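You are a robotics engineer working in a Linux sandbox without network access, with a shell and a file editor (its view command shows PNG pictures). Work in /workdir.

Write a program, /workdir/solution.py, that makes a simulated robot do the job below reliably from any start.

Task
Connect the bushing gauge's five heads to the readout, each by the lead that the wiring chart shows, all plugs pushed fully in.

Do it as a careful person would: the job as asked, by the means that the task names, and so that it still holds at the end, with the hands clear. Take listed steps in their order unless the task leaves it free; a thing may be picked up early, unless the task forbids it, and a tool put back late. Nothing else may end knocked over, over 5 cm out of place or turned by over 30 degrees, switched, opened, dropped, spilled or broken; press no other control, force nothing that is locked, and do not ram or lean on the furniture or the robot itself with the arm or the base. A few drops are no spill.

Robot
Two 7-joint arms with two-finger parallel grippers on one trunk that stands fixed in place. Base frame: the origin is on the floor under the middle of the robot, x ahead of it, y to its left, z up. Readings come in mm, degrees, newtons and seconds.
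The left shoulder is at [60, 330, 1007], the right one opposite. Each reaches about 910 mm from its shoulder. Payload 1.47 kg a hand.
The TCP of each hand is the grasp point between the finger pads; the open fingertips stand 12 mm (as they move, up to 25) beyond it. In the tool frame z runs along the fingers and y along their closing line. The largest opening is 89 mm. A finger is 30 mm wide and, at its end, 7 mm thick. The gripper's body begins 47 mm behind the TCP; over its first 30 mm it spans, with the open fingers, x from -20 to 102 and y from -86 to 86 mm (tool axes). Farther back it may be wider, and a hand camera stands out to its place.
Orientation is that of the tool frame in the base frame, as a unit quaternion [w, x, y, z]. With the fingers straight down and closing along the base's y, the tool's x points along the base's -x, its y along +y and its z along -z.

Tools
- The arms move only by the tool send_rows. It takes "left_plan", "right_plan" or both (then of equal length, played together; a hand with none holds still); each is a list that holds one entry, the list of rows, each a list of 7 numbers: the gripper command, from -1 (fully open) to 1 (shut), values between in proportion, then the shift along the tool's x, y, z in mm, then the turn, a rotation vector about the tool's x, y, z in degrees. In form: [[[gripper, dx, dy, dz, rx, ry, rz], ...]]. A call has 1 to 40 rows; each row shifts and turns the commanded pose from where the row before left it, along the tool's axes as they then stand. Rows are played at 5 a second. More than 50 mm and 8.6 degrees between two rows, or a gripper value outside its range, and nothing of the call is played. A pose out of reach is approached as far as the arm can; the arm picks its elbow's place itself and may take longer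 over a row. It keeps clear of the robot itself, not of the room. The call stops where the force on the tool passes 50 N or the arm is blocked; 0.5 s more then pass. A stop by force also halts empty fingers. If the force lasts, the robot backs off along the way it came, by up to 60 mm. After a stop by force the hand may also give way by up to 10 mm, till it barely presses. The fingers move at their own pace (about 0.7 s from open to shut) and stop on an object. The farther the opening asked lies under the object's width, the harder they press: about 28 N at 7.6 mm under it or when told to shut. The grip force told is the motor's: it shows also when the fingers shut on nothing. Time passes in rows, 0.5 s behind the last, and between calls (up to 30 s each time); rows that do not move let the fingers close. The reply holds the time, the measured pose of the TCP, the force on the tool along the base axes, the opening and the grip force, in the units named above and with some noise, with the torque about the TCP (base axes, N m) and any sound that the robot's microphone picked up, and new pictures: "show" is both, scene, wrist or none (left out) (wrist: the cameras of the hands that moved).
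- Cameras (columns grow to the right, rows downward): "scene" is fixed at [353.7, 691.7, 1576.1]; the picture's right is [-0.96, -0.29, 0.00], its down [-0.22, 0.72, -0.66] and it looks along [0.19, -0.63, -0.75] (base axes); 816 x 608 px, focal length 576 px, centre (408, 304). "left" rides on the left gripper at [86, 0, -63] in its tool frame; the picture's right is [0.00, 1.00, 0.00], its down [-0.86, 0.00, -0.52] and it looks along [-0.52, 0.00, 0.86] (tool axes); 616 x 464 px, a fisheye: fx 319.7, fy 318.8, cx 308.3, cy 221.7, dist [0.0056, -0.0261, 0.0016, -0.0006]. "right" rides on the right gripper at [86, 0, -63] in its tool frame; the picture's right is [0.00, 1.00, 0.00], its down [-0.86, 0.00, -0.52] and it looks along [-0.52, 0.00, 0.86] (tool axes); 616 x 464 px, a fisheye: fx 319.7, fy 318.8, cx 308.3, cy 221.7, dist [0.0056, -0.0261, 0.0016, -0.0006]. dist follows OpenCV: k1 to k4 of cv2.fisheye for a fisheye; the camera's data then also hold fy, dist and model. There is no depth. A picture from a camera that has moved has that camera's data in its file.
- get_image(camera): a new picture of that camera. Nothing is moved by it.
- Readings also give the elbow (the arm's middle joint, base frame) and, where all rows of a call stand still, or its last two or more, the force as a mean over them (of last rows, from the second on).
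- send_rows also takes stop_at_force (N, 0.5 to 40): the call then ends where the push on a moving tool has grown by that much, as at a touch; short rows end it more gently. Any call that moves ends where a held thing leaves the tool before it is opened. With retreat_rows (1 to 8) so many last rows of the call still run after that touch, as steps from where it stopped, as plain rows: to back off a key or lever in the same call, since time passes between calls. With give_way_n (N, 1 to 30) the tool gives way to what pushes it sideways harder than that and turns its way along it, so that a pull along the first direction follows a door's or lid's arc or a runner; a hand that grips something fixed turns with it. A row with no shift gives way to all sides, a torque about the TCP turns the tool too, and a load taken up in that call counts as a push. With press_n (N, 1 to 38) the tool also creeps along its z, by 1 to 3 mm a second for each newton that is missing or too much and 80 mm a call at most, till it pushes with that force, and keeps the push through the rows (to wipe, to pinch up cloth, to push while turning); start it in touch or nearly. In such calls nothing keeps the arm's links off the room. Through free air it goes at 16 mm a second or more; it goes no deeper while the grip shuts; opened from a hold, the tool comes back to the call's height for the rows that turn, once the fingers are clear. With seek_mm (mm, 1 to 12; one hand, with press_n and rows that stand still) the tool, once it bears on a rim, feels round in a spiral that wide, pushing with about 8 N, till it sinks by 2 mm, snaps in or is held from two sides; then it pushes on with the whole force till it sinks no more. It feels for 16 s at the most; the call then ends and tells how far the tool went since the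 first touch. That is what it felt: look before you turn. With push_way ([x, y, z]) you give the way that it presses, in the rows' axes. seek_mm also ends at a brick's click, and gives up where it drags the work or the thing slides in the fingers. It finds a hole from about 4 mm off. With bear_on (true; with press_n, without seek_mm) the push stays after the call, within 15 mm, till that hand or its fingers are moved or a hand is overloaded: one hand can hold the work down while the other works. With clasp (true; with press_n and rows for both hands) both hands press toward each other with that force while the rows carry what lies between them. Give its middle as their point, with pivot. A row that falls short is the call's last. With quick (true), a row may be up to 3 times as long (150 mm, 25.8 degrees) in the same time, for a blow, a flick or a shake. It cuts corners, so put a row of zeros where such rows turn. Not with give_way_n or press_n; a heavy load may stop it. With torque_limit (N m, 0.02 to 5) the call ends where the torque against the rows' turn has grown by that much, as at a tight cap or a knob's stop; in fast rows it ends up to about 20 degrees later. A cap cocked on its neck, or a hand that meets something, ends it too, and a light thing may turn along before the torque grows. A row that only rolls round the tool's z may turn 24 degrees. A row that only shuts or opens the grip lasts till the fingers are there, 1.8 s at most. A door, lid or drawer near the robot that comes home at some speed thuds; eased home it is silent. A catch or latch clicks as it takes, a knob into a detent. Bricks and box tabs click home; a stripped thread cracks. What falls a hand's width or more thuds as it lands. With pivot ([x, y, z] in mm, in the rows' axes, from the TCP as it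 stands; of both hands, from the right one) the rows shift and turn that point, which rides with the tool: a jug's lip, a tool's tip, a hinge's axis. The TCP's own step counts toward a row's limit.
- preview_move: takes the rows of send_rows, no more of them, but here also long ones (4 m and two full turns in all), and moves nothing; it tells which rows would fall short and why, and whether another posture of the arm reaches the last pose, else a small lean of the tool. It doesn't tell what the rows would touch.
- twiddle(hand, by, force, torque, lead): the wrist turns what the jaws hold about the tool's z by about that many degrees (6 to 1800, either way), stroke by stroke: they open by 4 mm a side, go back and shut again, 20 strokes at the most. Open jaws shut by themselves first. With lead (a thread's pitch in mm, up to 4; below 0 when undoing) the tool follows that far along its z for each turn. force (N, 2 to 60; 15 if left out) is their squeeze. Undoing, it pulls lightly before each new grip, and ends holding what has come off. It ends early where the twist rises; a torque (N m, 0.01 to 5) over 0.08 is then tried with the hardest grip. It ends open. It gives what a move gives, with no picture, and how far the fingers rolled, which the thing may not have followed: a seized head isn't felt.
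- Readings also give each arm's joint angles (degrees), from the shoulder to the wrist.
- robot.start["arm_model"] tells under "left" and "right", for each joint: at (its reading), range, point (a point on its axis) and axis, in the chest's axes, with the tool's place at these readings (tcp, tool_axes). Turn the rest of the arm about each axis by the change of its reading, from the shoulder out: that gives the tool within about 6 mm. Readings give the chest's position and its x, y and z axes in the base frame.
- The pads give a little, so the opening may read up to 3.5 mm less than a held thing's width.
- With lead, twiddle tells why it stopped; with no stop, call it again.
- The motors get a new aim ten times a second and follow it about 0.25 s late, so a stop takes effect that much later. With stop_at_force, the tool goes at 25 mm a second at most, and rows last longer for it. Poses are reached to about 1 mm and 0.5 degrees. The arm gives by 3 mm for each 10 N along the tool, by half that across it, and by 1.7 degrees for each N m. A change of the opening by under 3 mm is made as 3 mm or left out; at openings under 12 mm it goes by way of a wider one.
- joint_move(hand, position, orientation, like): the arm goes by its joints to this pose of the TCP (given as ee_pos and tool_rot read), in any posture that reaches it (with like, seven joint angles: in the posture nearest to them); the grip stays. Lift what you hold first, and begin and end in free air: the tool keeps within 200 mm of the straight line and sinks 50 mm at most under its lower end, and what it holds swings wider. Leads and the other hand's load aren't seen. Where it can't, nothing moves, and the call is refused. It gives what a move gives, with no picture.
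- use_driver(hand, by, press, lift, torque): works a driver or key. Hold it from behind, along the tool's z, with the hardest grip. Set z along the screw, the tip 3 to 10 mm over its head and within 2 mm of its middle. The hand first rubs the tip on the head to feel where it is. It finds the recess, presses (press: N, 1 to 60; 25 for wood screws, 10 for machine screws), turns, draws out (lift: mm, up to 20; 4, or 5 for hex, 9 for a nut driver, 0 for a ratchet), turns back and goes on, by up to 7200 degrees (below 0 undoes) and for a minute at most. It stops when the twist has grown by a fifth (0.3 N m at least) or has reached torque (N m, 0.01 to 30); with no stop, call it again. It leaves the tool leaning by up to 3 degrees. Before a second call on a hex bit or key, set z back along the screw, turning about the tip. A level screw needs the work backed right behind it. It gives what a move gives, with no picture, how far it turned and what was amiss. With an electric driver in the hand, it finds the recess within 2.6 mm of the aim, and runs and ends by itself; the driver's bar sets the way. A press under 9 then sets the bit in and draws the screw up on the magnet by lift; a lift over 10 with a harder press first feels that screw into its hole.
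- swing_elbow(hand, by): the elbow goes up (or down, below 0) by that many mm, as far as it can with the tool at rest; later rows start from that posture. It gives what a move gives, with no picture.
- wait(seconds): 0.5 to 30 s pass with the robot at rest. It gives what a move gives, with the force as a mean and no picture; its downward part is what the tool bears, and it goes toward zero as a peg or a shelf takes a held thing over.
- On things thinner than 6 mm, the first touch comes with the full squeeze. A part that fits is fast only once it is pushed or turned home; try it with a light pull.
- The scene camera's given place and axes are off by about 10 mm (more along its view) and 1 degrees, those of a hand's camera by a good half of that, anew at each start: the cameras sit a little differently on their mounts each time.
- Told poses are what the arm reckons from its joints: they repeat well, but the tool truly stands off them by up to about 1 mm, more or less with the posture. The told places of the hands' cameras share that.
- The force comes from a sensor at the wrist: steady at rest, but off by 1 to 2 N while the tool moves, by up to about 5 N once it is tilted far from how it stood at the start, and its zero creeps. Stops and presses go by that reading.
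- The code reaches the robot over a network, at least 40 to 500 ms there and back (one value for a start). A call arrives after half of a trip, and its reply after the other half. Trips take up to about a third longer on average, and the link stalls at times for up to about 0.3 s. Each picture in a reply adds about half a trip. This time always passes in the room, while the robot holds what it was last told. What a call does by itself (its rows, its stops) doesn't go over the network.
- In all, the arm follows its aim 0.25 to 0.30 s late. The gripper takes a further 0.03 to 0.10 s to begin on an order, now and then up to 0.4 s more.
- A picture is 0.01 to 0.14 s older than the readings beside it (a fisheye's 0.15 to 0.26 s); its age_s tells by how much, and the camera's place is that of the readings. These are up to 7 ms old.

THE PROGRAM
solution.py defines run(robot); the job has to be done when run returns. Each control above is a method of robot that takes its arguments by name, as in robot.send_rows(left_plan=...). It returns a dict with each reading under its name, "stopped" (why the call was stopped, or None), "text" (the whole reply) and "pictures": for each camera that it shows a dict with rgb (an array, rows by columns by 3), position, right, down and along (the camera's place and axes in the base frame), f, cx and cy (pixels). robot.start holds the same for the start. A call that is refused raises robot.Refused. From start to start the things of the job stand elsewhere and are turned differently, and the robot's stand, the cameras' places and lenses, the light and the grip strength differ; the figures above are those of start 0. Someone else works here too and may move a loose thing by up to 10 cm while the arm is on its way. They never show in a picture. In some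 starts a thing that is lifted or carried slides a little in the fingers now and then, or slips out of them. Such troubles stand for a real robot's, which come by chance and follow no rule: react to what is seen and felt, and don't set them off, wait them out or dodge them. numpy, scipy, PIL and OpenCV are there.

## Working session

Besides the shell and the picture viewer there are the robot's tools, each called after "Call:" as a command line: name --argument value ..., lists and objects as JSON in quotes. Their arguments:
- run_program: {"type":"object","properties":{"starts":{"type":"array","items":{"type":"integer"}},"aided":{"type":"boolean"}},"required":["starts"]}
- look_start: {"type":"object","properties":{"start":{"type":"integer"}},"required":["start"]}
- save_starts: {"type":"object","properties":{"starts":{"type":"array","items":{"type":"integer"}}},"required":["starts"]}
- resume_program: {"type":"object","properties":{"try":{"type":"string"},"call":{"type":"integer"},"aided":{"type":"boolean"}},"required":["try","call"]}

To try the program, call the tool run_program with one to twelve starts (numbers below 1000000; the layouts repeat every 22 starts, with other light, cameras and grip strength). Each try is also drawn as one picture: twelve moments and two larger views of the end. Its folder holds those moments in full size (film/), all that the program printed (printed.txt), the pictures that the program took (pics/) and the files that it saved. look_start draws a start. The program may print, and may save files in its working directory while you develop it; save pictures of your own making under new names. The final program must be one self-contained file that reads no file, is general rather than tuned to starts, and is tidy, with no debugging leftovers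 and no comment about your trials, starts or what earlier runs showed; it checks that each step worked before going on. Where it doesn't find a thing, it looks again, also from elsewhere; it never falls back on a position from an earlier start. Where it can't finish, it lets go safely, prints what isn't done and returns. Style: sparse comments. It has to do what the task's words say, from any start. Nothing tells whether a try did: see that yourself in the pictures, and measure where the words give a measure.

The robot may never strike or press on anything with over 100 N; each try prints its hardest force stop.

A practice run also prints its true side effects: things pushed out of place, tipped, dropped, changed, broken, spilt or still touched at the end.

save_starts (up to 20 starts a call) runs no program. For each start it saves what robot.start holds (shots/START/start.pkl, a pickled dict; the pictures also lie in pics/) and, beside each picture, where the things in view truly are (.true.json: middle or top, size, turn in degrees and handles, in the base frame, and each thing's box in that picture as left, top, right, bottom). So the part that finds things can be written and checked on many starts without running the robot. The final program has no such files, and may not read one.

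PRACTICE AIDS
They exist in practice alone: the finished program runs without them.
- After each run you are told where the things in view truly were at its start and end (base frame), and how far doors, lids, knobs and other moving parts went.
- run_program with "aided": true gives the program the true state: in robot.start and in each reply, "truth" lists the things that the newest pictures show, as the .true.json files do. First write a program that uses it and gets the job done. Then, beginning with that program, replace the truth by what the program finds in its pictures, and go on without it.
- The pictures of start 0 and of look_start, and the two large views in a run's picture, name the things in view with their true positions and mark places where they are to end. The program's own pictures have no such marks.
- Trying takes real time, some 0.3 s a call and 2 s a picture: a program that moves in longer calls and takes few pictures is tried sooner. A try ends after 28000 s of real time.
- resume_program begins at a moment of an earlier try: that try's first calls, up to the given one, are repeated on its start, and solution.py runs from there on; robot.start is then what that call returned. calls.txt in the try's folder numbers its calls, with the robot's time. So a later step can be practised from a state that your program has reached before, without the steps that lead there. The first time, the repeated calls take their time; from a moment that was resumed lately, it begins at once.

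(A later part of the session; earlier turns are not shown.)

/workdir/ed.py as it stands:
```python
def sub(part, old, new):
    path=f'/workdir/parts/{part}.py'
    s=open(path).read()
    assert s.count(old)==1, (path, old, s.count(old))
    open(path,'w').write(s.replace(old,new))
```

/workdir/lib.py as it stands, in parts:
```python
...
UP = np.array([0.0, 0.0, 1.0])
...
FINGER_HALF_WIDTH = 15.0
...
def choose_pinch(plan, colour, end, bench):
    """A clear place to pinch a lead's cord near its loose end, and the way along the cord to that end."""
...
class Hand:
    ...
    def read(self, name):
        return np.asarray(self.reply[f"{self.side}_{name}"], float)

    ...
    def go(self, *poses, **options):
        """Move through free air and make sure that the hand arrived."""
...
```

Call:
run_program --starts '[12,28,13,14,16,17]'

```text
start 12: the program ran to its end; ended at 635 s after 272 calls; force stops 0; side effects: none; picture: runs/019_start12/film.png
truly, at the start (base frame, mm): yellow lead middle [640.0, -157.0, 743.0]; yellow plug middle [594.0, 134.0, 746.0], turned -173.0 degrees; yellow plug middle [688.0, -447.0, 746.0], turned 14.0 degrees; red lead middle [503.0, 23.0, 743.0]; red plug middle [529.0, 317.0, 746.0], turned 143.0 degrees; red plug middle [478.0, -270.0, 746.0], turned -3.0 degrees; blue lead middle [646.0, -63.0, 743.0]; blue plug middle [640.0, 232.0, 746.0], turned 2.0 degrees; blue plug middle [650.0, -358.0, 746.0], turned -177.0 degrees; white lead middle [583.0, -25.0, 743.0]; white plug middle [590.0, 270.0, 746.0], turned 178.0 degrees; white plug middle [578.0, -320.0, 746.0], turned -1.0 degrees; green lead middle [527.0, -127.0, 743.0]; green plug middle [530.0, 168.0, 746.0], turned 179.0 degrees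; green plug middle [526.0, -422.0, 746.0], turned 0.0 degrees
truly, at the end (base frame, mm): yellow lead middle [553.0, 8.0, 753.0]; yellow plug middle [675.0, 200.0, 780.0], turned -86.0 degrees; yellow plug middle [675.0, -165.0, 780.0], turned -105.0 degrees; red lead middle [559.0, -48.0, 762.0]; red plug middle [675.0, 155.0, 780.0], turned -89.0 degrees; red plug middle [675.0, -255.0, 780.0], turned -91.0 degrees; blue lead middle [551.0, 20.0, 758.0]; blue plug middle [675.0, 110.0, 780.0], turned -90.0 degrees; blue plug middle [675.0, -120.0, 780.0], turned -89.0 degrees; white lead middle [550.0, -116.0, 757.0]; white plug middle [675.0, 65.0, 780.0], turned 88.0 degrees; white plug middle [675.0, -300.0, 780.0], turned -55.0 degrees; green lead middle [539.0, -99.0, 758.0]; green plug middle [675.0, 20.0, 780.0], turned 88.0 degrees; green plug middle [675.0, -210.0, 780.0], turned -148.0 degrees; master bushing middle [778.0, 110.0, 831.0], turned -90.0 degrees
All five leads are connected.

start 28: the program ran to its end; ended at 605 s after 266 calls; force stops 0; side effects: none; picture: runs/019_start28/film.png
truly, at the start (base frame, mm): yellow lead middle [591.0, 50.0, 743.0]; yellow plug middle [579.0, 340.0, 746.0], turned -175.0 degrees; yellow plug middle [606.0, -241.0, 746.0], turned 12.0 degrees; red lead middle [552.0, 189.0, 743.0]; red plug middle [529.0, 482.0, 746.0], turned -176.0 degrees; red plug middle [577.0, -105.0, 746.0], turned 6.0 degrees; blue lead middle [668.0, -18.0, 743.0]; blue plug middle [609.0, 265.0, 746.0], turned 28.0 degrees; blue plug middle [688.0, -312.0, 746.0], turned -177.0 degrees; white lead middle [653.0, 226.0, 743.0]; white plug middle [653.0, 521.0, 746.0], turned 180.0 degrees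; white plug middle [656.0, -68.0, 746.0], turned 1.0 degrees; green lead middle [595.0, 44.0, 744.0]; green plug middle [476.0, 308.0, 746.0], turned -145.0 degrees; green plug middle [651.0, -241.0, 746.0], turned 10.0 degrees
truly, at the end (base frame, mm): yellow lead middle [574.0, 137.0, 759.0]; yellow plug middle [675.0, 350.0, 780.0], turned -90.0 degrees; yellow plug middle [675.0, -15.0, 780.0], turned 80.0 degrees; red lead middle [562.0, 99.0, 756.0]; red plug middle [675.0, 305.0, 780.0], turned -60.0 degrees; red plug middle [675.0, -105.0, 780.0], turned -92.0 degrees; blue lead middle [603.0, 95.0, 759.0]; blue plug middle [675.0, 260.0, 780.0], turned 91.0 degrees; blue plug middle [675.0, 30.0, 780.0], turned -86.0 degrees; white lead middle [623.0, 31.0, 770.0]; white plug middle [675.0, 215.0, 780.0], turned 46.0 degrees; white plug middle [674.0, -150.0, 780.0], turned 91.0 degrees; green lead middle [563.0, 31.0, 757.0]; green plug middle [675.0, 170.0, 780.0], turned 88.0 degrees; green plug middle [675.0, -60.0, 780.0], turned 94.0 degrees; master bushing middle [778.0, 260.0, 831.0], turned -90.0 degrees
Trying again: the fingers missed the blue cord.
All five leads are connected.

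start 13: the program ran to its end; ended at 578 s after 261 calls; force stops 0; side effects: none; picture: runs/019_start13/film.png
truly, at the start (base frame, mm): yellow lead middle [603.0, -36.0, 743.0]; yellow plug middle [609.0, 259.0, 746.0], turned -179.0 degrees; yellow plug middle [596.0, -330.0, 746.0], turned -1.0 degrees; red lead middle [494.0, 121.0, 743.0]; red plug middle [516.0, 415.0, 746.0], turned 63.0 degrees; red plug middle [473.0, -173.0, 746.0], turned -2.0 degrees; blue lead middle [648.0, 87.0, 743.0]; blue plug middle [681.0, 380.0, 746.0], turned -6.0 degrees; blue plug middle [614.0, -206.0, 746.0], turned 173.0 degrees; white lead middle [584.0, 120.0, 743.0]; white plug middle [601.0, 413.0, 746.0], turned 175.0 degrees; white plug middle [573.0, -172.0, 746.0], turned 6.0 degrees; green lead middle [553.0, 10.0, 744.0]; green plug middle [573.0, 301.0, 746.0], turned 3.0 degrees; green plug middle [547.0, -277.0, 746.0], turned -164.0 degrees
truly, at the end (base frame, mm): yellow lead middle [556.0, 100.0, 756.0]; yellow plug middle [675.0, 300.0, 780.0], turned -87.0 degrees; yellow plug middle [675.0, -65.0, 780.0], turned -105.0 degrees; red lead middle [561.0, 57.0, 762.0]; red plug middle [675.0, 255.0, 780.0], turned -75.0 degrees; red plug middle [675.0, -155.0, 780.0], turned -93.0 degrees; blue lead middle [554.0, 133.0, 758.0]; blue plug middle [675.0, 210.0, 780.0], turned -89.0 degrees; blue plug middle [675.0, -20.0, 780.0], turned -91.0 degrees; white lead middle [556.0, 4.0, 756.0]; white plug middle [675.0, 165.0, 780.0], turned 28.0 degrees; white plug middle [675.0, -200.0, 780.0], turned -93.0 degrees; green lead middle [531.0, -4.0, 756.0]; green plug middle [675.0, 120.0, 780.0], turned 87.0 degrees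; green plug middle [675.0, -110.0, 780.0], turned -89.0 degrees; master bushing middle [778.0, 210.0, 831.0], turned -90.0 degrees
All five leads are connected.

start 14: the program ran to its end; ended at 550 s after 245 calls; force stops 0; side effects: none; picture: runs/019_start14/film.png
truly, at the start (base frame, mm): yellow lead middle [533.0, -111.0, 743.0]; yellow plug middle [556.0, 182.0, 746.0], turned 174.0 degrees; yellow plug middle [511.0, -405.0, 746.0], turned 0.0 degrees; red lead middle [435.0, 14.0, 743.0]; red plug middle [425.0, 308.0, 746.0], turned 150.0 degrees; red plug middle [445.0, -281.0, 746.0], turned 4.0 degrees; blue lead middle [574.0, -33.0, 743.0]; blue plug middle [563.0, 262.0, 746.0], turned 2.0 degrees; blue plug middle [583.0, -327.0, 746.0], turned -179.0 degrees; white lead middle [608.0, 102.0, 743.0]; white plug middle [612.0, 397.0, 746.0], turned 179.0 degrees; white plug middle [606.0, -192.0, 746.0], turned 0.0 degrees; green lead middle [471.0, -70.0, 743.0]; green plug middle [483.0, 224.0, 746.0], turned 177.0 degrees; green plug middle [460.0, -365.0, 746.0], turned -2.0 degrees; master bushing middle [728.0, 160.0, 831.0], turned -90.0 degrees
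truly, at the end (base frame, mm): yellow lead middle [503.0, 58.0, 754.0]; yellow plug middle [625.0, 250.0, 780.0], turned 4.0 degrees; yellow plug middle [625.0, -115.0, 780.0], turned -59.0 degrees; red lead middle [511.0, 0.0, 761.0]; red plug middle [625.0, 205.0, 780.0], turned -87.0 degrees; red plug middle [625.0, -205.0, 780.0], turned 92.0 degrees; blue lead middle [577.0, -7.0, 758.0]; blue plug middle [625.0, 160.0, 780.0], turned 160.0 degrees; blue plug middle [625.0, -70.0, 780.0], turned -91.0 degrees; white lead middle [558.0, -46.0, 753.0]; white plug middle [625.0, 115.0, 780.0], turned 88.0 degrees; white plug middle [625.0, -250.0, 780.0], turned -90.0 degrees; green lead middle [483.0, -37.0, 755.0]; green plug middle [625.0, 70.0, 780.0], turned 88.0 degrees; green plug middle [625.0, -160.0, 780.0], turned 170.0 degrees; master bushing middle [728.0, 160.0, 831.0], turned -90.0 degrees
All five leads are connected.

start 16: the program ran to its end; ended at 692 s after 264 calls; force stops 0; side effects: none; picture: runs/019_start16/film.png
truly, at the start (base frame, mm): yellow lead middle [655.0, 129.0, 743.0]; yellow plug middle [700.0, 419.0, 746.0], turned 166.0 degrees; yellow plug middle [611.0, -161.0, 746.0], turned -2.0 degrees; red lead middle [535.0, -12.0, 743.0]; red plug middle [484.0, 269.0, 746.0], turned -9.0 degrees; red plug middle [602.0, -294.0, 746.0], turned 19.0 degrees; blue lead middle [660.0, 69.0, 744.0]; blue plug middle [649.0, 363.0, 746.0], turned -5.0 degrees; blue plug middle [665.0, -224.0, 746.0], turned -179.0 degrees; white lead middle [515.0, -49.0, 744.0]; white plug middle [563.0, 239.0, 746.0], turned 177.0 degrees; white plug middle [501.0, -337.0, 746.0], turned -1.0 degrees; green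 lead middle [520.0, -38.0, 743.0]; green plug middle [519.0, 252.0, 746.0], turned 174.0 degrees; green plug middle [539.0, -331.0, 746.0], turned -4.0 degrees
truly, at the end (base frame, mm): yellow lead middle [552.0, 127.0, 754.0]; yellow plug middle [675.0, 300.0, 780.0], turned -90.0 degrees; yellow plug middle [675.0, -65.0, 780.0], turned -118.0 degrees; red lead middle [567.0, 39.0, 756.0]; red plug middle [675.0, 255.0, 780.0], turned -96.0 degrees; red plug middle [675.0, -155.0, 780.0], turned -89.0 degrees; blue lead middle [616.0, 93.0, 756.0]; blue plug middle [675.0, 210.0, 780.0], turned -91.0 degrees; blue plug middle [675.0, -20.0, 780.0], turned 93.0 degrees; white lead middle [552.0, -4.0, 757.0]; white plug middle [675.0, 165.0, 780.0], turned -89.0 degrees; white plug middle [675.0, -200.0, 780.0], turned 91.0 degrees; green lead middle [531.0, 9.0, 755.0]; green plug middle [675.0, 120.0, 780.0], turned 88.0 degrees; green plug middle [675.0, -110.0, 780.0], turned 87.0 degrees; master bushing middle [778.0, 210.0, 831.0], turned -90.0 degrees
All five leads are connected.

start 17: the program ran to its end; ended at 616 s after 293 calls; force stops 0; side effects: none; picture: runs/019_start17/film.png
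truly, at the start (base frame, mm): yellow lead middle [633.0, -43.0, 743.0]; yellow plug middle [602.0, 250.0, 746.0], turned -176.0 degrees; yellow plug middle [666.0, -337.0, 746.0], turned 12.0 degrees; red lead middle [506.0, -34.0, 744.0]; red plug middle [492.0, 247.0, 746.0], turned -7.0 degrees; red plug middle [551.0, -316.0, 746.0], turned 177.0 degrees; blue lead middle [671.0, 129.0, 743.0]; blue plug middle [685.0, 423.0, 746.0], turned -1.0 degrees; blue plug middle [680.0, -165.0, 746.0], turned -173.0 degrees; white lead middle [563.0, 98.0, 744.0]; white plug middle [495.0, 369.0, 746.0], turned -155.0 degrees; white plug middle [567.0, -188.0, 746.0], turned 7.0 degrees; green lead middle [541.0, 24.0, 743.0]; green plug middle [557.0, 315.0, 746.0], turned 171.0 degrees; green plug middle [516.0, -267.0, 746.0], turned 0.0 degrees
truly, at the end (base frame, mm): yellow lead middle [555.0, 103.0, 754.0]; yellow plug middle [675.0, 300.0, 780.0], turned -89.0 degrees; yellow plug middle [675.0, -65.0, 780.0], turned 85.0 degrees; red lead middle [561.0, 47.0, 761.0]; red plug middle [675.0, 255.0, 780.0], turned -95.0 degrees; red plug middle [675.0, -155.0, 780.0], turned -90.0 degrees; blue lead middle [607.0, 68.0, 751.0]; blue plug middle [675.0, 210.0, 780.0], turned -110.0 degrees; blue plug middle [678.0, -176.0, 747.0], turned 176.0 degrees; white lead middle [551.0, -12.0, 756.0]; white plug middle [675.0, 165.0, 780.0], turned 90.0 degrees; white plug middle [675.0, -200.0, 780.0], turned 91.0 degrees; green lead middle [531.0, 9.0, 756.0]; green plug middle [675.0, 120.0, 780.0], turned 89.0 degrees; green plug middle [675.0, -110.0, 780.0], turned 90.0 degrees; master bushing middle [778.0, 210.0, 831.0], turned -90.0 degrees
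Trying again: the blue cord cannot be pinched.
Trying again: the blue cord cannot be pinched.
Trying again: the blue cord cannot be pinched.
Trying again: the blue cord cannot be pinched.
Trying again: the blue cord cannot be pinched.
Trying again: the blue cord cannot be pinched.
Trying again: the blue cord cannot be pinched.
Trying again: the blue cord cannot be pinched.
Trying again: the blue cord cannot be pinched.
Not plugged in: the blue lead at the readout.
```

```bash
cd /workdir && python check.py runs/019_start{12,28,13,14,16,17}; grep -m3 'order harm' runs/019_start17/log.txt | cut -c1-400; grep -A8 -m1 '== readout blue' runs/019_start17/log.txt | cut -c1-200; grep -A22 -m1 '   tug' runs/019_start28/log.txt | cut -c1-160
```

```text
##### runs/019_start12
g-green 104.4 (531,167,90) c0.8 o-12 l0.0 r0.0 regrip ft9.2
g-white 166.4 (591,269,89) ft8.5
g-blue 211.3 (640,231,91) c0.9 o-8.0 l-10.0 r0.0 regrip ft11.0
r-blue 274.2 (646,-355,266) c0.5 o-4 l5.0 r0.0 regrip ft8.7
r-yellow 335.8 (689,-448,280) regrip ft7.3
r-green 397.1 (526,-420,267) ft8.7
g-yellow 439.5 (588,158,119) ft9.3
r-red 486.8 (472,-266,281) ft9.0
g-red 529.7 (513,232,76) ft8.9
r-white 573.1 (583,-376,286) ft8.2 i:y-0.6 i:r-0.4 i:b-0.3 i:w0.2 i:g-0.1 i:y0.2 i:r0.4 i:b0.4 i:w0.8 i:g0.4
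##### runs/019_start28
g-green 97.1 (477,308,126) ft7.4
r-blue 143.8 (690,-312,274) ft9.8
g-white 184.3 (654,522,90) ft8.3
g-blue 227.2 (596,347,118) c21.2 o-20 l0.0 r4.6 [tug blue [596. 347. 747.] [614. 313. 747.] 114 [-54. -41.  -0.]] short3.7/w0.0 [FAILED the fingers missed the blue cord]
g-blue 260.8 (607,356,113) ft10.3
r-white 305.8 (644,-62,261) c2.7 o-20 l15.0 r0.0 regrip [close None] ft12.6
r-yellow 365.3 (607,-241,277) ft8.8
g-red 405.5 (531,480,93) ft9.4
g-yellow 447.1 (562,370,96) ft9.4
r-red 488.8 (578,-102,276) c2.2 o-8.0 l0.0 r4.6 regrip ft8.7
r-green 543.5 (657,-270,276) ft8.3 i:y0.2 i:r0.2 i:b0.4 i:w0.8 i:g0.6 i:y0.9 i:r0.4 i:b0.6 i:w0.2 i:g0.4
##### runs/019_start13
g-green 95.1 (573,301,92) c2.3 o-8.0 l0.0 r4.6 regrip ft7.3
g-white 151.5 (600,413,86) ft7.2
r-blue 195.5 (614,-207,263) c2.3 o-8.0 l0.0 r4.6 regrip ft6.8
r-yellow 254.3 (595,-332,269) ft8.7
g-blue 295.3 (698,404,68) regrip ft7.6
g-yellow 352.7 (594,298,88) ft7.5
r-green 396.0 (547,-311,271) ft7.9
r-red 438.1 (471,-174,279) ft8.1
g-red 478.1 (496,337,78) ft7.9
r-white 518.0 (573,-254,264) ft6.2 i:y0.3 i:r0.2 i:b0.4 i:w0.8 i:g0.6 i:y-0.1 i:r-0.2 i:b-0. i:w0.6 i:g-0.
##### runs/019_start14
g-green 95.3 (483,224,88) ft7.3
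g-white 137.9 (612,397,89) ft6.1
g-blue 179.9 (564,262,92) ft7.0
r-blue 223.5 (580,-334,267) ft5.7
r-yellow 266.5 (510,-406,266) ft7.2
g-yellow 307.6 (555,187,91) ft7.3
r-green 351.4 (459,-359,268) ft5.7
r-red 394.1 (443,-279,284) ft7.0
g-red 434.0 (423,284,88) ft8.5
r-white 474.6 (603,-297,247) c0.7 o-4 l7.5 r0.0 regrip [close None] ft8.9 i:y-0.3 i:r-0.2 i:b-0. i:w0.4 i:g0.3 i:y0.4 i:r0.3 i:b0.4 i:w0.7 i:g0.5
##### runs/019_start16
g-green 112.0 (519,253,84) ft6.4
r-blue 164.7 (665,-224,272) c2.9 o-8.0 l22.5 r0.0 regrip ft10.0
r-yellow 237.8 (610,-160,262) ft9.0
r-green 288.1 (538,-324,270) ft8.7
r-white 338.4 (500,-334,277) ft8.0
g-white 384.6 (562,241,83) ft7.5
g-blue 435.2 (642,396,110) regrip ft10.0
g-red 504.6 (483,270,80) ft7.0
g-yellow 553.6 (698,414,80) regrip ft8.1
r-red 622.0 (592,-247,285) ft8.8 i:y-0.1 i:r-0.1 i:b0.2 i:w0.4 i:g0.2 i:y0.2 i:r0.1 i:b0.5 i:w0.5 i:g0.3
##### runs/019_start17
g-green 93.5 (557,316,82) ft9.7
g-white 132.7 (480,396,104) ft7.7
r-blue 175.2 [FAILED the blue cord cannot be pinched]
r-blue 192.4 [FAILED the blue cord cannot be pinched]
r-blue 209.7 [FAILED the blue cord cannot be pinched]
r-yellow 220.1 (667,-337,278) ft7.0
g-red 258.9 (493,249,79) ft8.5
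g-blue 297.8 (684,424,88) regrip ft10.4
g-yellow 352.2 (639,347,71) c0.5 o-8.0 l-10.0 r0.0 regrip ft10.8
r-green 405.1 (518,-269,261) c0.4 o-8.0 l0.0 r0.0 short1.6/w12.9 ft7.9
r-red 443.6 (546,-244,283) ft7.5
r-white 480.8 (578,-262,274) ft7.8
r-blue 517.9 [FAILED the blue cord cannot be pinched]
r-blue 533.5 [FAILED the blue cord cannot be pinched]
r-blue 549.0 [FAILED the blue cord cannot be pinched]
r-blue 557.4 [FAILED the blue cord cannot be pinched]
r-blue 572.9 [FAILED the blue cord cannot be pinched]
r-blue 588.5 [FAILED the blue cord cannot be pinched] i:y-0.4 i:r-0.3 i:b-0.1 i:w0.4 i:g0.2 i:y0.4 i:r0.2 i:w0.8 i:g0.5
   order harm 3.53 [('g', 'yellow', [602.0, 251.0], 97), ('g', 'red', [493.0, 248.0], 82), ('g', 'blue', [685.0, 424.0], 88), ('g', 'white', [496.0, 370.0], 116), ('g', 'green', [557.0, 315.0], 82), ('r', 'yellow', [669.0, -338.0], 278), ('r', 'red', [553.0, -317.0], 267), ('r', 'blue', [682.0, -164.0], 277), ('r', 'white', [569.0, -187.0], 277), ('r', 'green', [518.0, -267.0], 269)]
   order harm 3.1 [('g', 'yellow', [602.0, 251.0], 97), ('g', 'red', [493.0, 249.0], 79), ('g', 'blue', [684.0, 424.0], 88), ('g', 'white', [480.0, 397.0], 104), ('r', 'yellow', [669.0, -338.0], 278), ('r', 'red', [554.0, -318.0], 267), ('r', 'blue', [682.0, -164.0], 277), ('r', 'white', [568.0, -188.0], 275), ('r', 'green', [518.0, -265.0], 258)]
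   order harm 2.61 [('g', 'yellow', [602.0, 251.0], 96), ('g', 'red', [493.0, 249.0], 79), ('g', 'blue', [685.0, 423.0], 88), ('r', 'yellow', [669.0, -338.0], 278), ('r', 'red', [555.0, -319.0], 267), ('r', 'blue', [682.0, -164.0], 277), ('r', 'white', [579.0, -262.0], 271), ('r', 'green', [519.0, -266.0], 257)]
== readout blue 175.2 try 1 missing set()
      mv r 179.1 [ 650.7 -215.1  889. ] [-0.3 -0.3 -0.2] [ 0.2 -0.4  0.2] 21.7 -68.8  
      blue [([681.9, -165.2], np.float64(102.5), 0.11, 0.15), ([681.3, -164.8], np.float64(-82.5), 0.02, 1.68)]
      red []
      green []
      blue [([681.9, -165.2], np.float64(102.5), 0.11, 0.15), ([681.3, -164.8], np.float64(-82.5), 0.02, 1.68)]
      white [([576.9, -264.2], np.float64(90.3), 0.16, 0.0), ([577.0, -262.5], np.float64(-89.1), 0.04, 1.36)]
      mv r 181.2 [ 580.  -215.4  890.5] [0.  0.2 0.2] [ 0.1 -0.6  0.5] 21.7 -68.2  
      mv r 184.6 [ 635.1 -164.9  904. ] [ 0.1  0.  -0.6] [ 0.3 -0.2  0.6] 21.7 -140.5  
   tug blue [596. 347. 747.] [614. 313. 747.] 114 [-54. -41.  -0.]
      mv l 245.6 [614.4 313.  787.4] [-0.2 -0.4  0.3] [ 0.1  0.7 -0.3] 18.4 -42.6  
      mv l 247.2 [614.4 313.  771.4] [-0.1  1.2 -0.3] [0.4 0.5 0.2] 18.4 -41.8  
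      mv l 249.4 [614.4 313.  761.4] [ 0.7 -0.1  7.7] [0.2 0.8 1.1] 18.4 -41.9 stopped in row 8 (left hand): the force on the tool changed by as much as was ask
      mv l 250.3 [615.1 312.9 769.6] [-0.2  0.1 -0.5] [0.4 0.6 0.8] 18.4 -41.9  
      grip 251.6 0 0.0 22.0 [1.  0.1 1.2]
    grip short 3.7 0.0 [1.  0.1 1.2]
   FAILED the fingers missed the blue cord
      grip 252.9 18.0 18.0 0.0 [ 0.3 -0.2  2.4]
      mv l 254.6 [614.3 313.7 819.7] [ 0.1 -0.5 -0.2] [ 0.3  0.7 -0.4] 18.0 -44.8  
      mv l 256.5 [580.  313.2 960. ] [ 0.8 -1.3 -0.6] [ 0.2  0.4 -0.2] 18.0 -54.0  
      jm 259.3 [555.6 344.2 977.9] None [ -75.4   23.8   84.   108.8  -25.4   70.4 -153.1] [ 141.7  436.  1273.1]
      mv l 260.8 [555.6 344.2 977.9] [ 0.   0.3 -0.1] [ 0.4  0.6 -0.5] 18.0 -153.0  
      yellow [([578.0, 340.7], np.float64(97.1), 0.05, 0.96), ([578.0, 340.9], np.float64(-83.6), 0.16, 0.0)]
      red [([531.3, 481.2], np.float64(95.9), 0.02, 1.39), ([531.2, 483.0], np.float64(-83.9), 0.15, 0.0)]
      blue []
      blue [([608.8, 354.2], np.float64(111.0), 0.01, 1.55), ([608.7, 354.4], np.float64(-69.3), 0.14, 0.0)]
      mv r 263.0 [ 555.6 -144.5  977.9] [0.  0.1 0. ] [0.2 0.7 0. ] 21.6 -127.3  
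      yellow [([608.0, -241.7], np.float64(96.3), 0.14, 0.0), ([607.9, -240.9], np.float64(-83.2), 0.05, 1.33)]
      red [([579.5, -104.1], np.float64(94.9), 0.15, 0.0), ([579.5, -104.1], np.float64(-84.6), 0.04, 1.45)]
      white [([640.5, -59.5], np.float64(83.7), 0.2, 0.0), ([640.3, -59.6], np.float64(-100.2), 0.13, 1.43)]
      green [([657.1, -271.5], np.float64(90.6), 0.13, 0.0), ([657.1, -270.2], np.float64(-90.9), 0.03, 1.33)]
   order harm 2.45 [('g', 'yellow', [578.0, 341.0], 97), ('g', 'red', [531.0, 481.0], 96), ('g', 'blue', [609.0, 354.0], 111), ('r', 'yellow', [608.0, -241.0], 
```

```bash
cd /workdir && python - <<'E'
from ed import sub
sub('p2b','''    for lead in np.arange(-11.0, 12.0):
''','''    for lead in np.arange(-11.0, 14.5, 0.5):
''')
sub('p2b','''[:, None, None] * stroke) > 4:''','''[:, None, None] * stroke) > np.clip(distance - 7, 1, 4):''')
sub('p2b','''stroke = 2 * (FINGER_HALF_WIDTH - lead) * way  #''','''stroke = 2 * (FINGER_HALF_WIDTH + 2 - lead) * way  #''')
sub('p5','''        hand.go((position + 100 * UP, hand.axes), (position + 100 * UP, axes), (position + 22 * UP, axes))
''','''        hand.go((position + 100 * UP, hand.axes), (position + 100 * UP, axes), (position + 72 * UP, axes))
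''')
sub('p5','for _ in range(4 if self.tries[colour] % 3 else 0):','for _ in range(6 if self.tries[colour] % 3 else 0):')
sub('p2b','def choose_pinch(plan, colour, end, bench):','def choose_pinch(plan, colour, end, bench, misses):')
sub('p2b','''                cost = 0.03 * np.linalg.norm(point - end) + 0.005 * turn
''','''                cost = 0.03 * np.linalg.norm(point - end) + 0.005 * turn
                cost += 3 * sum(np.linalg.norm(point - miss) < 25 for miss in misses)
''')
sub('p5','choose_pinch(plan, colour, end, bench)','choose_pinch(plan, colour, end, bench, self.misses)')
sub('p5','''        if not 2 < hand.read("opening") < 11:
''','''        if not 2 < hand.read("opening") < 11:
            self.misses.append(grasp.plug.centre)
''')
sub('p5','''        self.held = None  # the middle''','''        self.misses = []  # places where a pinch of a cord has failed
        self.held = None  # the middle''')
E
./mk
```

```text
(no output)
```

Call:
run_program --starts '[39,18,20,21,23,24]'

```text
start 39: the program ran to its end; ended at 900 s after 355 calls; force stops 0; side effects: none; picture: runs/020_start39/film.png
truly, at the start (base frame, mm): yellow lead middle [633.0, -43.0, 743.0]; yellow plug middle [602.0, 250.0, 746.0], turned -176.0 degrees; yellow plug middle [666.0, -337.0, 746.0], turned 12.0 degrees; red lead middle [506.0, -34.0, 744.0]; red plug middle [492.0, 247.0, 746.0], turned -7.0 degrees; red plug middle [551.0, -316.0, 746.0], turned 177.0 degrees; blue lead middle [671.0, 129.0, 743.0]; blue plug middle [685.0, 423.0, 746.0], turned -1.0 degrees; blue plug middle [680.0, -165.0, 746.0], turned -173.0 degrees; white lead middle [563.0, 98.0, 744.0]; white plug middle [495.0, 369.0, 746.0], turned -155.0 degrees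; white plug middle [567.0, -188.0, 746.0], turned 7.0 degrees; green lead middle [541.0, 24.0, 743.0]; green plug middle [557.0, 315.0, 746.0], turned 171.0 degrees; green plug middle [516.0, -267.0, 746.0], turned 0.0 degrees
truly, at the end (base frame, mm): yellow lead middle [557.0, 94.0, 755.0]; yellow plug middle [675.0, 300.0, 780.0], turned -88.0 degrees; yellow plug middle [675.0, -65.0, 780.0], turned 95.0 degrees; red lead middle [562.0, 46.0, 759.0]; red plug middle [675.0, 255.0, 780.0], turned -91.0 degrees; red plug middle [675.0, -155.0, 780.0], turned -91.0 degrees; blue lead middle [644.0, 92.0, 749.0]; blue plug middle [675.0, 210.0, 780.0], turned -85.0 degrees; blue plug middle [658.0, -181.0, 747.0], turned 180.0 degrees; white lead middle [552.0, 1.0, 757.0]; white plug middle [675.0, 165.0, 780.0], turned -81.0 degrees; white plug middle [675.0, -200.0, 780.0], turned -101.0 degrees; green lead middle [537.0, 5.0, 757.0]; green plug middle [675.0, 120.0, 780.0], turned 87.0 degrees; green plug middle [675.0, -110.0, 780.0], turned -88.0 degrees; master bushing middle [778.0, 210.0, 831.0], turned -90.0 degrees
Trying again: the blue cord cannot be pinched.
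Trying again: the blue cord cannot be pinched.
Trying again: the blue cord cannot be pinched.
Trying again: the blue cord cannot be pinched.
Trying again: the blue cord cannot be pinched.
Trying again: the blue cord cannot be pinched.
Trying again: the blue cord cannot be pinched.
Trying again: the blue cord cannot be pinched.
Trying again: the blue cord cannot be pinched.
Not plugged in: the blue lead at the readout.

start 18: the program ran to its end; ended at 686 s after 269 calls; force stops 0; side effects: none; picture: runs/020_start18/film.png
truly, at the start (base frame, mm): yellow lead middle [586.0, -64.0, 743.0]; yellow plug middle [598.0, 229.0, 746.0], turned 156.0 degrees; yellow plug middle [582.0, -357.0, 746.0], turned -170.0 degrees; red lead middle [485.0, -86.0, 743.0]; red plug middle [483.0, 208.0, 746.0], turned 67.0 degrees; red plug middle [487.0, -381.0, 746.0], turned 2.0 degrees; blue lead middle [611.0, -155.0, 743.0]; blue plug middle [653.0, 136.0, 746.0], turned -1.0 degrees; blue plug middle [563.0, -445.0, 746.0], turned 178.0 degrees; white lead middle [599.0, 60.0, 744.0]; white plug middle [675.0, 341.0, 746.0], turned 172.0 degrees; white plug middle [544.0, -221.0, 746.0], turned 5.0 degrees; green lead middle [550.0, -43.0, 743.0]; green plug middle [537.0, 251.0, 746.0], turned -178.0 degrees; green plug middle [563.0, -337.0, 746.0], turned 2.0 degrees
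truly, at the end (base frame, mm): yellow lead middle [550.0, 13.0, 756.0]; yellow plug middle [675.0, 200.0, 780.0], turned -90.0 degrees; yellow plug middle [674.0, -165.0, 781.0], turned -80.0 degrees; red lead middle [562.0, -52.0, 761.0]; red plug middle [675.0, 155.0, 780.0], turned 81.0 degrees; red plug middle [675.0, -255.0, 780.0], turned -99.0 degrees; blue lead middle [591.0, -54.0, 761.0]; blue plug middle [675.0, 110.0, 780.0], turned -90.0 degrees; blue plug middle [675.0, -120.0, 780.0], turned -77.0 degrees; white lead middle [553.0, -99.0, 758.0]; white plug middle [675.0, 65.0, 780.0], turned 88.0 degrees; white plug middle [675.0, -300.0, 780.0], turned -76.0 degrees; green lead middle [538.0, -100.0, 756.0]; green plug middle [675.0, 20.0, 780.0], turned 87.0 degrees; green plug middle [675.0, -210.0, 780.0], turned -91.0 degrees; master bushing middle [778.0, 110.0, 831.0], turned -90.0 degrees
All five leads are connected.

start 20: the program ran to its end; ended at 721 s after 307 calls; force stops 0; side effects: none; picture: runs/020_start20/film.png
truly, at the start (base frame, mm): yellow lead middle [576.0, -56.0, 743.0]; yellow plug middle [534.0, 234.0, 746.0], turned 0.0 degrees; yellow plug middle [617.0, -348.0, 746.0], turned -171.0 degrees; red lead middle [442.0, 57.0, 743.0]; red plug middle [447.0, 352.0, 746.0], turned 66.0 degrees; red plug middle [438.0, -237.0, 746.0], turned 1.0 degrees; blue lead middle [558.0, -117.0, 744.0]; blue plug middle [625.0, 168.0, 746.0], turned -20.0 degrees; blue plug middle [521.0, -408.0, 746.0], turned 173.0 degrees; white lead middle [505.0, 76.0, 743.0]; white plug middle [492.0, 370.0, 746.0], turned -178.0 degrees; white plug middle [520.0, -219.0, 746.0], turned 3.0 degrees; green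 lead middle [578.0, 52.0, 744.0]; green plug middle [594.0, 337.0, 746.0], turned 174.0 degrees; green plug middle [558.0, -226.0, 747.0], turned 11.0 degrees
truly, at the end (base frame, mm): yellow lead middle [540.0, 38.0, 754.0]; yellow plug middle [625.0, 250.0, 780.0], turned 96.0 degrees; yellow plug middle [625.0, -115.0, 780.0], turned 91.0 degrees; red lead middle [513.0, 2.0, 755.0]; red plug middle [624.0, 205.0, 779.0], turned -66.0 degrees; red plug middle [625.0, -205.0, 780.0], turned -107.0 degrees; blue lead middle [485.0, 14.0, 757.0]; blue plug middle [625.0, 160.0, 780.0], turned 86.0 degrees; blue plug middle [625.0, -70.0, 780.0], turned -104.0 degrees; white lead middle [508.0, -52.0, 755.0]; white plug middle [625.0, 115.0, 780.0], turned 88.0 degrees; white plug middle [625.0, -250.0, 780.0], turned 104.0 degrees; green lead middle [559.0, 10.0, 759.0]; green plug middle [624.0, 70.0, 779.0], turned 51.0 degrees; green plug middle [625.0, -160.0, 780.0], turned 90.0 degrees; master bushing middle [728.0, 160.0, 831.0], turned -90.0 degrees
Trying again: the fingers missed the blue cord.
All five leads are connected.

start 21: the program ran to its end; ended at 538 s after 243 calls; force stops 0; side effects: none; picture: runs/020_start21/film.png
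truly, at the start (base frame, mm): yellow lead middle [551.0, 14.0, 744.0]; yellow plug middle [576.0, 306.0, 746.0], turned -3.0 degrees; yellow plug middle [524.0, -279.0, 746.0], turned -178.0 degrees; red lead middle [474.0, 69.0, 743.0]; red plug middle [474.0, 364.0, 746.0], turned 67.0 degrees; red plug middle [474.0, -226.0, 746.0], turned 2.0 degrees; blue lead middle [630.0, 84.0, 743.0]; blue plug middle [640.0, 378.0, 746.0], turned -2.0 degrees; blue plug middle [618.0, -211.0, 746.0], turned 177.0 degrees; white lead middle [563.0, 152.0, 743.0]; white plug middle [554.0, 446.0, 746.0], turned -178.0 degrees; white plug middle [609.0, -138.0, 746.0], turned 16.0 degrees; green lead middle [527.0, 82.0, 743.0]; green plug middle [506.0, 375.0, 746.0], turned -175.0 degrees; green plug middle [556.0, -210.0, 746.0], turned 13.0 degrees
truly, at the end (base frame, mm): yellow lead middle [555.0, 148.0, 757.0]; yellow plug middle [675.0, 350.0, 780.0], turned 86.0 degrees; yellow plug middle [675.0, -15.0, 780.0], turned 93.0 degrees; red lead middle [559.0, 102.0, 765.0]; red plug middle [675.0, 305.0, 780.0], turned 84.0 degrees; red plug middle [675.0, -105.0, 780.0], turned -83.0 degrees; blue lead middle [530.0, 160.0, 755.0]; blue plug middle [675.0, 260.0, 780.0], turned 86.0 degrees; blue plug middle [675.0, 30.0, 780.0], turned -91.0 degrees; white lead middle [549.0, 40.0, 758.0]; white plug middle [675.0, 215.0, 780.0], turned 87.0 degrees; white plug middle [675.0, -150.0, 780.0], turned -87.0 degrees; green lead middle [547.0, 46.0, 760.0]; green plug middle [675.0, 170.0, 780.0], turned 82.0 degrees; green plug middle [675.0, -60.0, 780.0], turned 95.0 degrees; master bushing middle [778.0, 260.0, 831.0], turned -90.0 degrees
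All five leads are connected.

start 23: the program ran to its end; ended at 640 s after 259 calls; force stops 0; side effects: none; picture: runs/020_start23/film.png
truly, at the start (base frame, mm): yellow lead middle [564.0, 23.0, 743.0]; yellow plug middle [606.0, 314.0, 746.0], turned 169.0 degrees; yellow plug middle [521.0, -268.0, 746.0], turned 7.0 degrees; red lead middle [450.0, 158.0, 743.0]; red plug middle [468.0, 452.0, 746.0], turned -7.0 degrees; red plug middle [434.0, -136.0, 746.0], turned 177.0 degrees; blue lead middle [568.0, 144.0, 743.0]; blue plug middle [559.0, 438.0, 746.0], turned 0.0 degrees; blue plug middle [566.0, -149.0, 746.0], turned 177.0 degrees; white lead middle [488.0, 23.0, 743.0]; white plug middle [523.0, 309.0, 746.0], turned -171.0 degrees; white plug middle [435.0, -262.0, 746.0], turned -9.0 degrees; green lead middle [477.0, 62.0, 743.0]; green plug middle [472.0, 354.0, 746.0], turned 176.0 degrees; green plug middle [482.0, -231.0, 746.0], turned -4.0 degrees; master bushing middle [728.0, 260.0, 831.0], turned -90.0 degrees
truly, at the end (base frame, mm): yellow lead middle [512.0, 145.0, 753.0]; yellow plug middle [625.0, 350.0, 780.0], turned -89.0 degrees; yellow plug middle [625.0, -15.0, 780.0], turned -96.0 degrees; red lead middle [511.0, 101.0, 762.0]; red plug middle [625.0, 305.0, 780.0], turned -84.0 degrees; red plug middle [625.0, -105.0, 780.0], turned 93.0 degrees; blue lead middle [513.0, 168.0, 761.0]; blue plug middle [625.0, 260.0, 780.0], turned -89.0 degrees; blue plug middle [625.0, 30.0, 780.0], turned -92.0 degrees; white lead middle [500.0, 33.0, 757.0]; white plug middle [625.0, 215.0, 780.0], turned -88.0 degrees; white plug middle [625.0, -150.0, 780.0], turned 109.0 degrees; green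 lead middle [484.0, 57.0, 754.0]; green plug middle [625.0, 170.0, 780.0], turned 87.0 degrees; green plug middle [625.0, -60.0, 780.0], turned -97.0 degrees; master bushing middle [728.0, 260.0, 831.0], turned -90.0 degrees
All five leads are connected.

start 24: the program ran to its end; ended at 705 s after 293 calls; force stops 0; side effects: none; picture: runs/020_start24/film.png
truly, at the start (base frame, mm): yellow lead middle [616.0, -65.0, 743.0]; yellow plug middle [615.0, 230.0, 746.0], turned 178.0 degrees; yellow plug middle [618.0, -360.0, 746.0], turned 6.0 degrees; red lead middle [482.0, -114.0, 743.0]; red plug middle [432.0, 175.0, 746.0], turned 10.0 degrees; red plug middle [531.0, -404.0, 746.0], turned 110.0 degrees; blue lead middle [569.0, -70.0, 743.0]; blue plug middle [588.0, 223.0, 746.0], turned -11.0 degrees; blue plug middle [568.0, -365.0, 746.0], turned 180.0 degrees; white lead middle [545.0, 23.0, 743.0]; white plug middle [573.0, 316.0, 746.0], turned 172.0 degrees; white plug middle [543.0, -269.0, 746.0], turned 8.0 degrees; green lead middle [452.0, -65.0, 743.0]; green plug middle [492.0, 227.0, 746.0], turned 174.0 degrees; green plug middle [426.0, -358.0, 746.0], turned -5.0 degrees
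truly, at the end (base frame, mm): yellow lead middle [521.0, -12.0, 761.0]; yellow plug middle [625.0, 200.0, 780.0], turned -89.0 degrees; yellow plug middle [625.0, -165.0, 780.0], turned -97.0 degrees; red lead middle [514.0, -50.0, 756.0]; red plug middle [625.0, 155.0, 780.0], turned -3.0 degrees; red plug middle [625.0, -255.0, 780.0], turned -84.0 degrees; blue lead middle [544.0, -27.0, 759.0]; blue plug middle [625.0, 110.0, 780.0], turned -90.0 degrees; blue plug middle [625.0, -120.0, 780.0], turned -90.0 degrees; white lead middle [520.0, -88.0, 755.0]; white plug middle [625.0, 65.0, 780.0], turned -86.0 degrees; white plug middle [625.0, -300.0, 780.0], turned 96.0 degrees; green lead middle [481.0, -93.0, 756.0]; green plug middle [625.0, 20.0, 780.0], turned 82.0 degrees; green plug middle [625.0, -210.0, 780.0], turned 91.0 degrees; master bushing middle [728.0, 110.0, 831.0], turned -90.0 degrees
Trying again: the white plug is not where it was seen.
All five leads are connected.
```

```bash
cd /workdir && python check.py runs/020_start{39,18,20,23,24}; grep -A75 -m1 '== readout blue' runs/020_start39/log.txt | grep -v '      \(red\|green\|white\|yellow\)' | cut -c1-150 | head -48
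```

```text
##### runs/020_start39
g-green 102.8 (556,316,82) ft5.7
g-white 148.8 (480,396,100) ft6.9
r-blue 196.9 ROLL ROLL ROLL ROLL ROLL ROLL [FAILED the blue cord cannot be pinched]
r-blue 339.4 ROLL ROLL ROLL ROLL [FAILED the blue cord cannot be pinched]
r-blue 445.7 [FAILED the blue cord cannot be pinched]
r-yellow 457.9 (665,-339,278) ft5.2
g-yellow 501.9 (604,288,113) ft6.1
g-red 548.9 (489,250,73) ft7.5
g-blue 592.5 (684,423,86) regrip ft7.0
r-green 655.2 (514,-277,259) c0.7 o-8.0 l0.0 r0.0 ft5.0
r-red 699.7 (541,-250,279) ft5.8
r-white 743.2 (580,-210,289) ft6.3
r-blue 785.0 [FAILED the blue cord cannot be pinched]
r-blue 802.9 [FAILED the blue cord cannot be pinched]
r-blue 820.5 [FAILED the blue cord cannot be pinched]
r-blue 830.5 [FAILED the blue cord cannot be pinched]
r-blue 848.6 [FAILED the blue cord cannot be pinched]
r-blue 866.6 [FAILED the blue cord cannot be pinched] i:y-0.1 i:r-0.1 i:b-0.1 i:w0.4 i:g0.1 i:y-0.1 i:r-0.2 i:w0.5 i:g0.1
##### runs/020_start18
r-blue 109.6 (562,-446,269) ft6.5
g-green 155.9 (537,252,93) ft6.5
g-white 204.5 (674,341,83) ft7.0
g-blue 252.7 (659,208,93) c2.4 o-8.0 l-20.0 r0.0 regrip ft9.2
r-yellow 324.5 (586,-359,266) c19.9 o19 l0.0 r0.0 [tug yellow [ 586. -359.  747.] [ 590. -315.  747.] -102 [-31.  44.   0.]] short0.0/w2.9
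r-yellow 367.4 (543,-335,263) c9.1 o19 l0.0 r4.6 regrip ft5.5
g-red 430.6 (482,208,89) ft6.4
g-yellow 478.1 (602,265,97) ft6.3
r-green 525.6 (565,-345,272) ft6.2
r-red 573.1 (485,-332,276) ft6.0
r-white 618.0 (550,-306,296) ft6.3 i:y-0.1 i:r-0.1 i:b0.1 i:w0.3 i:g0.1 i:y-0.6 i:r-0.6 i:b-0.1 i:w0.1 i:g-0.2
##### runs/020_start20
g-green 101.9 (593,338,84) ft5.8
g-white 148.5 (491,371,93) ft5.4
r-blue 197.3 (520,-408,264) ft7.1
g-blue 241.6 [tug blue [629. 231. 747.] [529.  93. 747.] 18 [-20. -14.   0.]] short5.5/w1.2 [FAILED the fingers missed the blue cord]
g-blue 271.5 [tug blue [628. 230. 747.] [501.  89. 747.] 24 [  8. -19.   0.]] short0.1/w2.8
g-blue 307.9 [tug blue [627. 223. 747.] [497.  87. 747.] 24 [ 12. -19.   0.]] short0.1/w2.8
r-yellow 339.3 (617,-348,280) ft6.7
g-yellow 381.7 (499,242,110) ft8.3
r-green 430.1 (546,-190,259) ft8.0
r-red 475.4 (437,-237,269) ft8.1
g-red 518.0 (444,295,86) ft5.7
r-white 565.0 (529,-301,279) ft6.9
g-blue 606.2 [tug blue [622. 220. 747.] [582. 169. 747.] 48 [-73. -33.  -0.]] short0.1/w2.8
g-blue 641.8 (566,186,53) c0.4 o-8.0 l0.0 r0.0 short4.6/w12.8 regrip ft7.4 i:y-1.2 i:r-1.9 i:b-0.7 i:w-0.3 i:g-0.9 i:y-0.3 i:r-0.6 i:b-0.2 i:w0.2 i:g-0.1
##### runs/020_start23
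g-green 103.5 (471,354,87) c2.3 o-8.0 l0.0 r4.6 regrip ft6.5
r-blue 169.0 (566,-150,267) ft5.3
r-yellow 217.2 (521,-270,262) ft5.5
r-green 265.1 (482,-230,265) ft5.6
r-red 312.9 (435,-138,267) c2.1 o-8.0 l0.0 r4.6 regrip ft4.8
r-white 376.1 (434,-264,265) ft5.7
g-white 419.7 (520,311,77) ft5.7
g-blue 462.9 (556,490,101) ft6.9
g-yellow 508.7 (605,336,97) c1.9 o-8.0 l-17.5 r0.0 regrip ft8.9
g-red 572.0 (460,396,86) ft6.2 i:y-0. i:r-0.1 i:b0.2 i:w0.5 i:g0.3 i:y0.5 i:r0.4 i:b0.6 i:w0.6 i:g0.5
##### runs/020_start24
r-blue 105.5 (568,-367,270) ft5.9
r-yellow 152.1 (617,-362,271) c0.7 o-4 l7.5 r0.0 regrip ft6.2
r-green 215.2 (426,-359,264) ft6.0
g-green 258.6 (491,229,82) ft7.2
g-white 304.9 (571,317,83) c22.4 o19 l0.0 r4.6 [tug white [571. 317. 747.] [566. 270. 747.] 84 [-57. -45.  -0.]] short0.2/w3.2
g-white 344.8 [FAILED the white plug is not where it was seen]
g-white 359.8 [tug white [504. 313. 747.] [516. 273. 747.] 102 [ -7. -44.  -0.]] short0.3/w2.9
g-blue 392.4 (590,300,92) ft6.4
g-red 438.8 (431,175,97) ft6.2
g-yellow 485.1 (614,222,101) c3.7 o0 l-22.5 r0.0 regrip ft6.8
r-white 552.8 (541,-270,278) ft6.1
r-red 597.9 (522,-355,280) ft6.0
g-white 640.3 (499,220,90) ft7.0 i:y-0.1 i:r-0.1 i:b-0. i:w0.5 i:g0.2 i:y-0.1 i:r-0.1 i:b0.2 i:w0.2 i:g0.
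== readout blue 196.9 try 1 missing set()
      mv r 201.6 [ 649.2 -216.8  888.8] [ 0.4 -0.5  0.2] [-0.5 -0.1 -0.1] 21.5 -68.5  
      blue [([680.1, -167.1], np.float64(102.3), 0.11, 0.11), ([679.5, -166.7], np.float64(-82.9), 0.02, 1.69)]
      blue [([680.1, -167.1], np.float64(102.3), 0.11, 0.11), ([679.5, -166.7], np.float64(-82.9), 0.02, 1.69)]
   roll [ 666. -168.  778.] [-6. -1.  0.]
      mv r 206.3 [ 665.6 -168.4  850.3] [-0.5  0.6 -0.5] [-0.5 -0.2 -0.4] 0.0 -148.0  
      mv r 210.1 [ 665.6 -168.4  784.3] [ 0.2 -0.3 -0.2] [-0.3  0.  -0.3] 0.0 -145.9  
      mv r 213.6 [ 665.8 -168.7  773.1] [0.7 0.  4. ] [-0.3  0.   0.5] 0.0 -145.8 stopped in row 14 (right hand): the force on the tool changed by as 
      mv r 214.9 [ 666.5 -168.7  776.4] [0.2 0.1 0.7] [-0.3  0.1  1.7] 0.0 -145.7  
      mv r 216.6 [ 660.7 -169.3  777.1] [-0.8  0.  -0.3] [-0.7 -0.3  1.9] 0.0 -145.2  
      mv r 219.1 [ 659.9 -169.3  876.8] [ 0.2 -0.2  0.1] [-0.3 -0.5  0. ] 0.0 -148.6  
      mv r 222.9 [ 649.4 -217.2  888.8] [ 0.  -0.1 -0.6] [-0.2 -0.4  0. ] 0.0 -69.5  
      blue [([680.0, -167.3], np.float64(102.5), 0.11, 0.29), ([679.4, -166.8], np.float64(-83.2), 0.02, 1.7)]
      blue [([680.0, -167.3], np.float64(102.5), 0.11, 0.29), ([679.4, -166.8], np.float64(-83.2), 0.02, 1.7)]
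   roll [ 666. -168.  778.] [-7. -1.  0.]
      mv r 227.6 [ 666.  -168.4  850.3] [-0.5  0.5  0.4] [-0.2 -0.1  0.1] 0.0 -147.6  
      mv r 231.4 [ 666.  -168.4  784.3] [0.1 0.7 0.8] [-0.5  0.   0.1] 0.0 -146.3  
      mv r 235.2 [ 666.1 -167.7  774.1] [ 1.5 -0.2  3.3] [-0.2  0.1 -0.2] 0.0 -146.0 stopped in row 15 (right hand): the force on the tool changed by 
      mv r 236.4 [ 667.6 -167.9  776.7] [0.4 0.  0.6] [-0.1  0.   1.7] 0.0 -146.0  
      mv r 238.1 [ 661.  -168.7  777.3] [-0.6 -0.1 -0.5] [-0.9  0.4  2.3] 0.0 -145.3  
      mv r 240.5 [ 660.4 -168.8  876.8] [ 0.2  0.5 -0.1] [-0.4  0.  -0.5] 0.0 -148.8  
      mv r 244.3 [ 649.1 -217.4  888.8] [-0.1 -0.6 -0.3] [-0.4 -0.1  0. ] 0.0 -69.2  
      blue [([679.8, -167.1], np.float64(102.0), 0.12, 0.26), ([679.2, -166.8], np.float64(-83.4), 0.02, 1.71)]
      blue [([679.8, -167.1], np.float64(102.0), 0.12, 0.26), ([679.2, -166.8], np.float64(-83.4), 0.02, 1.71)]
   roll [ 666. -168.  778.] [-7. -1.  0.]
      mv r 249.1 [ 665.8 -168.3  850.3] [ 0.1  0.1 -0.2] [-0.8  0.3 -0.2] 0.0 -147.6  
      mv r 252.9 [ 665.8 -168.3  784.3] [-0.  -0.1 -0.2] [-0.1 -0.2  0. ] 0.0 -146.1  
      mv r 256.5 [ 665.8 -168.4  773.1] [0.4 0.5 4. ] [-0.4  0.   0.4] 0.0 -145.9 stopped in row 14 (right hand): the force on the tool changed by as 
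      mv r 257.7 [ 666.2 -167.9  776.4] [0.1 0.2 0.7] [-0.3 -0.4  2.1] 0.0 -145.9  
      mv r 259.4 [ 659.3 -168.5  777.1] [-0.3 -0.4 -0.6] [-0.6  0.4 -0.3] 0.0 -145.2  
      mv r 261.8 [ 659.  -168.9  876.5] [0.3 0.8 0.2] [-0.7 -0.1 -0.5] 0.0 -148.6  
      mv r 265.6 [ 649.  -217.4  888.8] [-0.2 -0.7 -0.2] [-0.7  0.  -0.4] 0.0 -69.3  
      blue [([679.9, -167.1], np.float64(102.5), 0.11, 0.21), ([679.3, -166.7], np.float64(-83.1), 0.02, 1.64)]
      blue [([679.9, -167.1], np.float64(102.5), 0.11, 0.21), ([679.3, -166.7], np.float64(-83.1), 0.02, 1.64)]
   roll [ 665. -168.  778.] [-6. -1.  0.]
      mv r 270.3 [ 665.4 -168.4  850.3] [ 0.   0.4 -0.4] [-0.3  0.1 -0.3] 0.0 -148.0  
      mv r 274.1 [ 665.4 -168.4  784.3] [ 0.3 -0.2  0.3] [-0.4 -0.2 -0.2] 0.0 -146.4  
      mv r 277.6 [ 665.7 -168.6  773.6] [0.7 0.5 3.6] [-0.4 -0.3 -0.3] 0.0 -146.2 stopped in row 13 (right hand): the force on the tool changed by as 
      mv r 278.8 [ 666.4 -168.1  776.5] [-1.1 -0.1  0.5] [-0.7 -0.2  2. ] 0.0 -146.0  
      mv r 280.6 [ 659.3 -168.9  777. ] [-0.1 -0.4 -0.3] [-0.2  0.1 -0.6] 0.0 -145.5  
      mv r 283.0 [ 659.2 -169.3  876.7] [ 0.6  0.7 -0.1] [-0.7  0.  -0.1] 0.0 -149.0  
      mv r 286.9 [ 649.2 -217.3  888.8] [-0.  -0.5 -0.3] [-0.4 -0.1 -0.4] 0.0 -70.1  
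      blue [([679.7, -167.3], np.float64(102.3), 0.11, 0.3), ([679.1, -166.9], np.float64(-83.0), 0.02, 1.68)]
      blue [([679.7, -167.3], np.float64(102.3), 0.11, 0.3), ([679.1, -166.9], np.float64(-83.0), 0.02, 1.68)]
   roll [ 665. -169.  778.] [-6. -1.  0.]
      mv r 291.6 [ 665.2 -168.6  850.3] [ 0.  -0.1  0.2] [-0.7  0.2 -0.1] 0.0 -148.7  
      mv r 295.5 [ 665.2 -168.6  784.3] [-0.1 -0.1  0.1] [-0.7  0.3 -0.5] 0.0 -146.9  
      mv r 298.9 [ 665.1 -168.7  773.4] [0.5 0.4 3.7] [-0.6  0.1  0.2] 0.0 -146.8 stopped in row 13 (right hand): the force on the tool changed by as 
```

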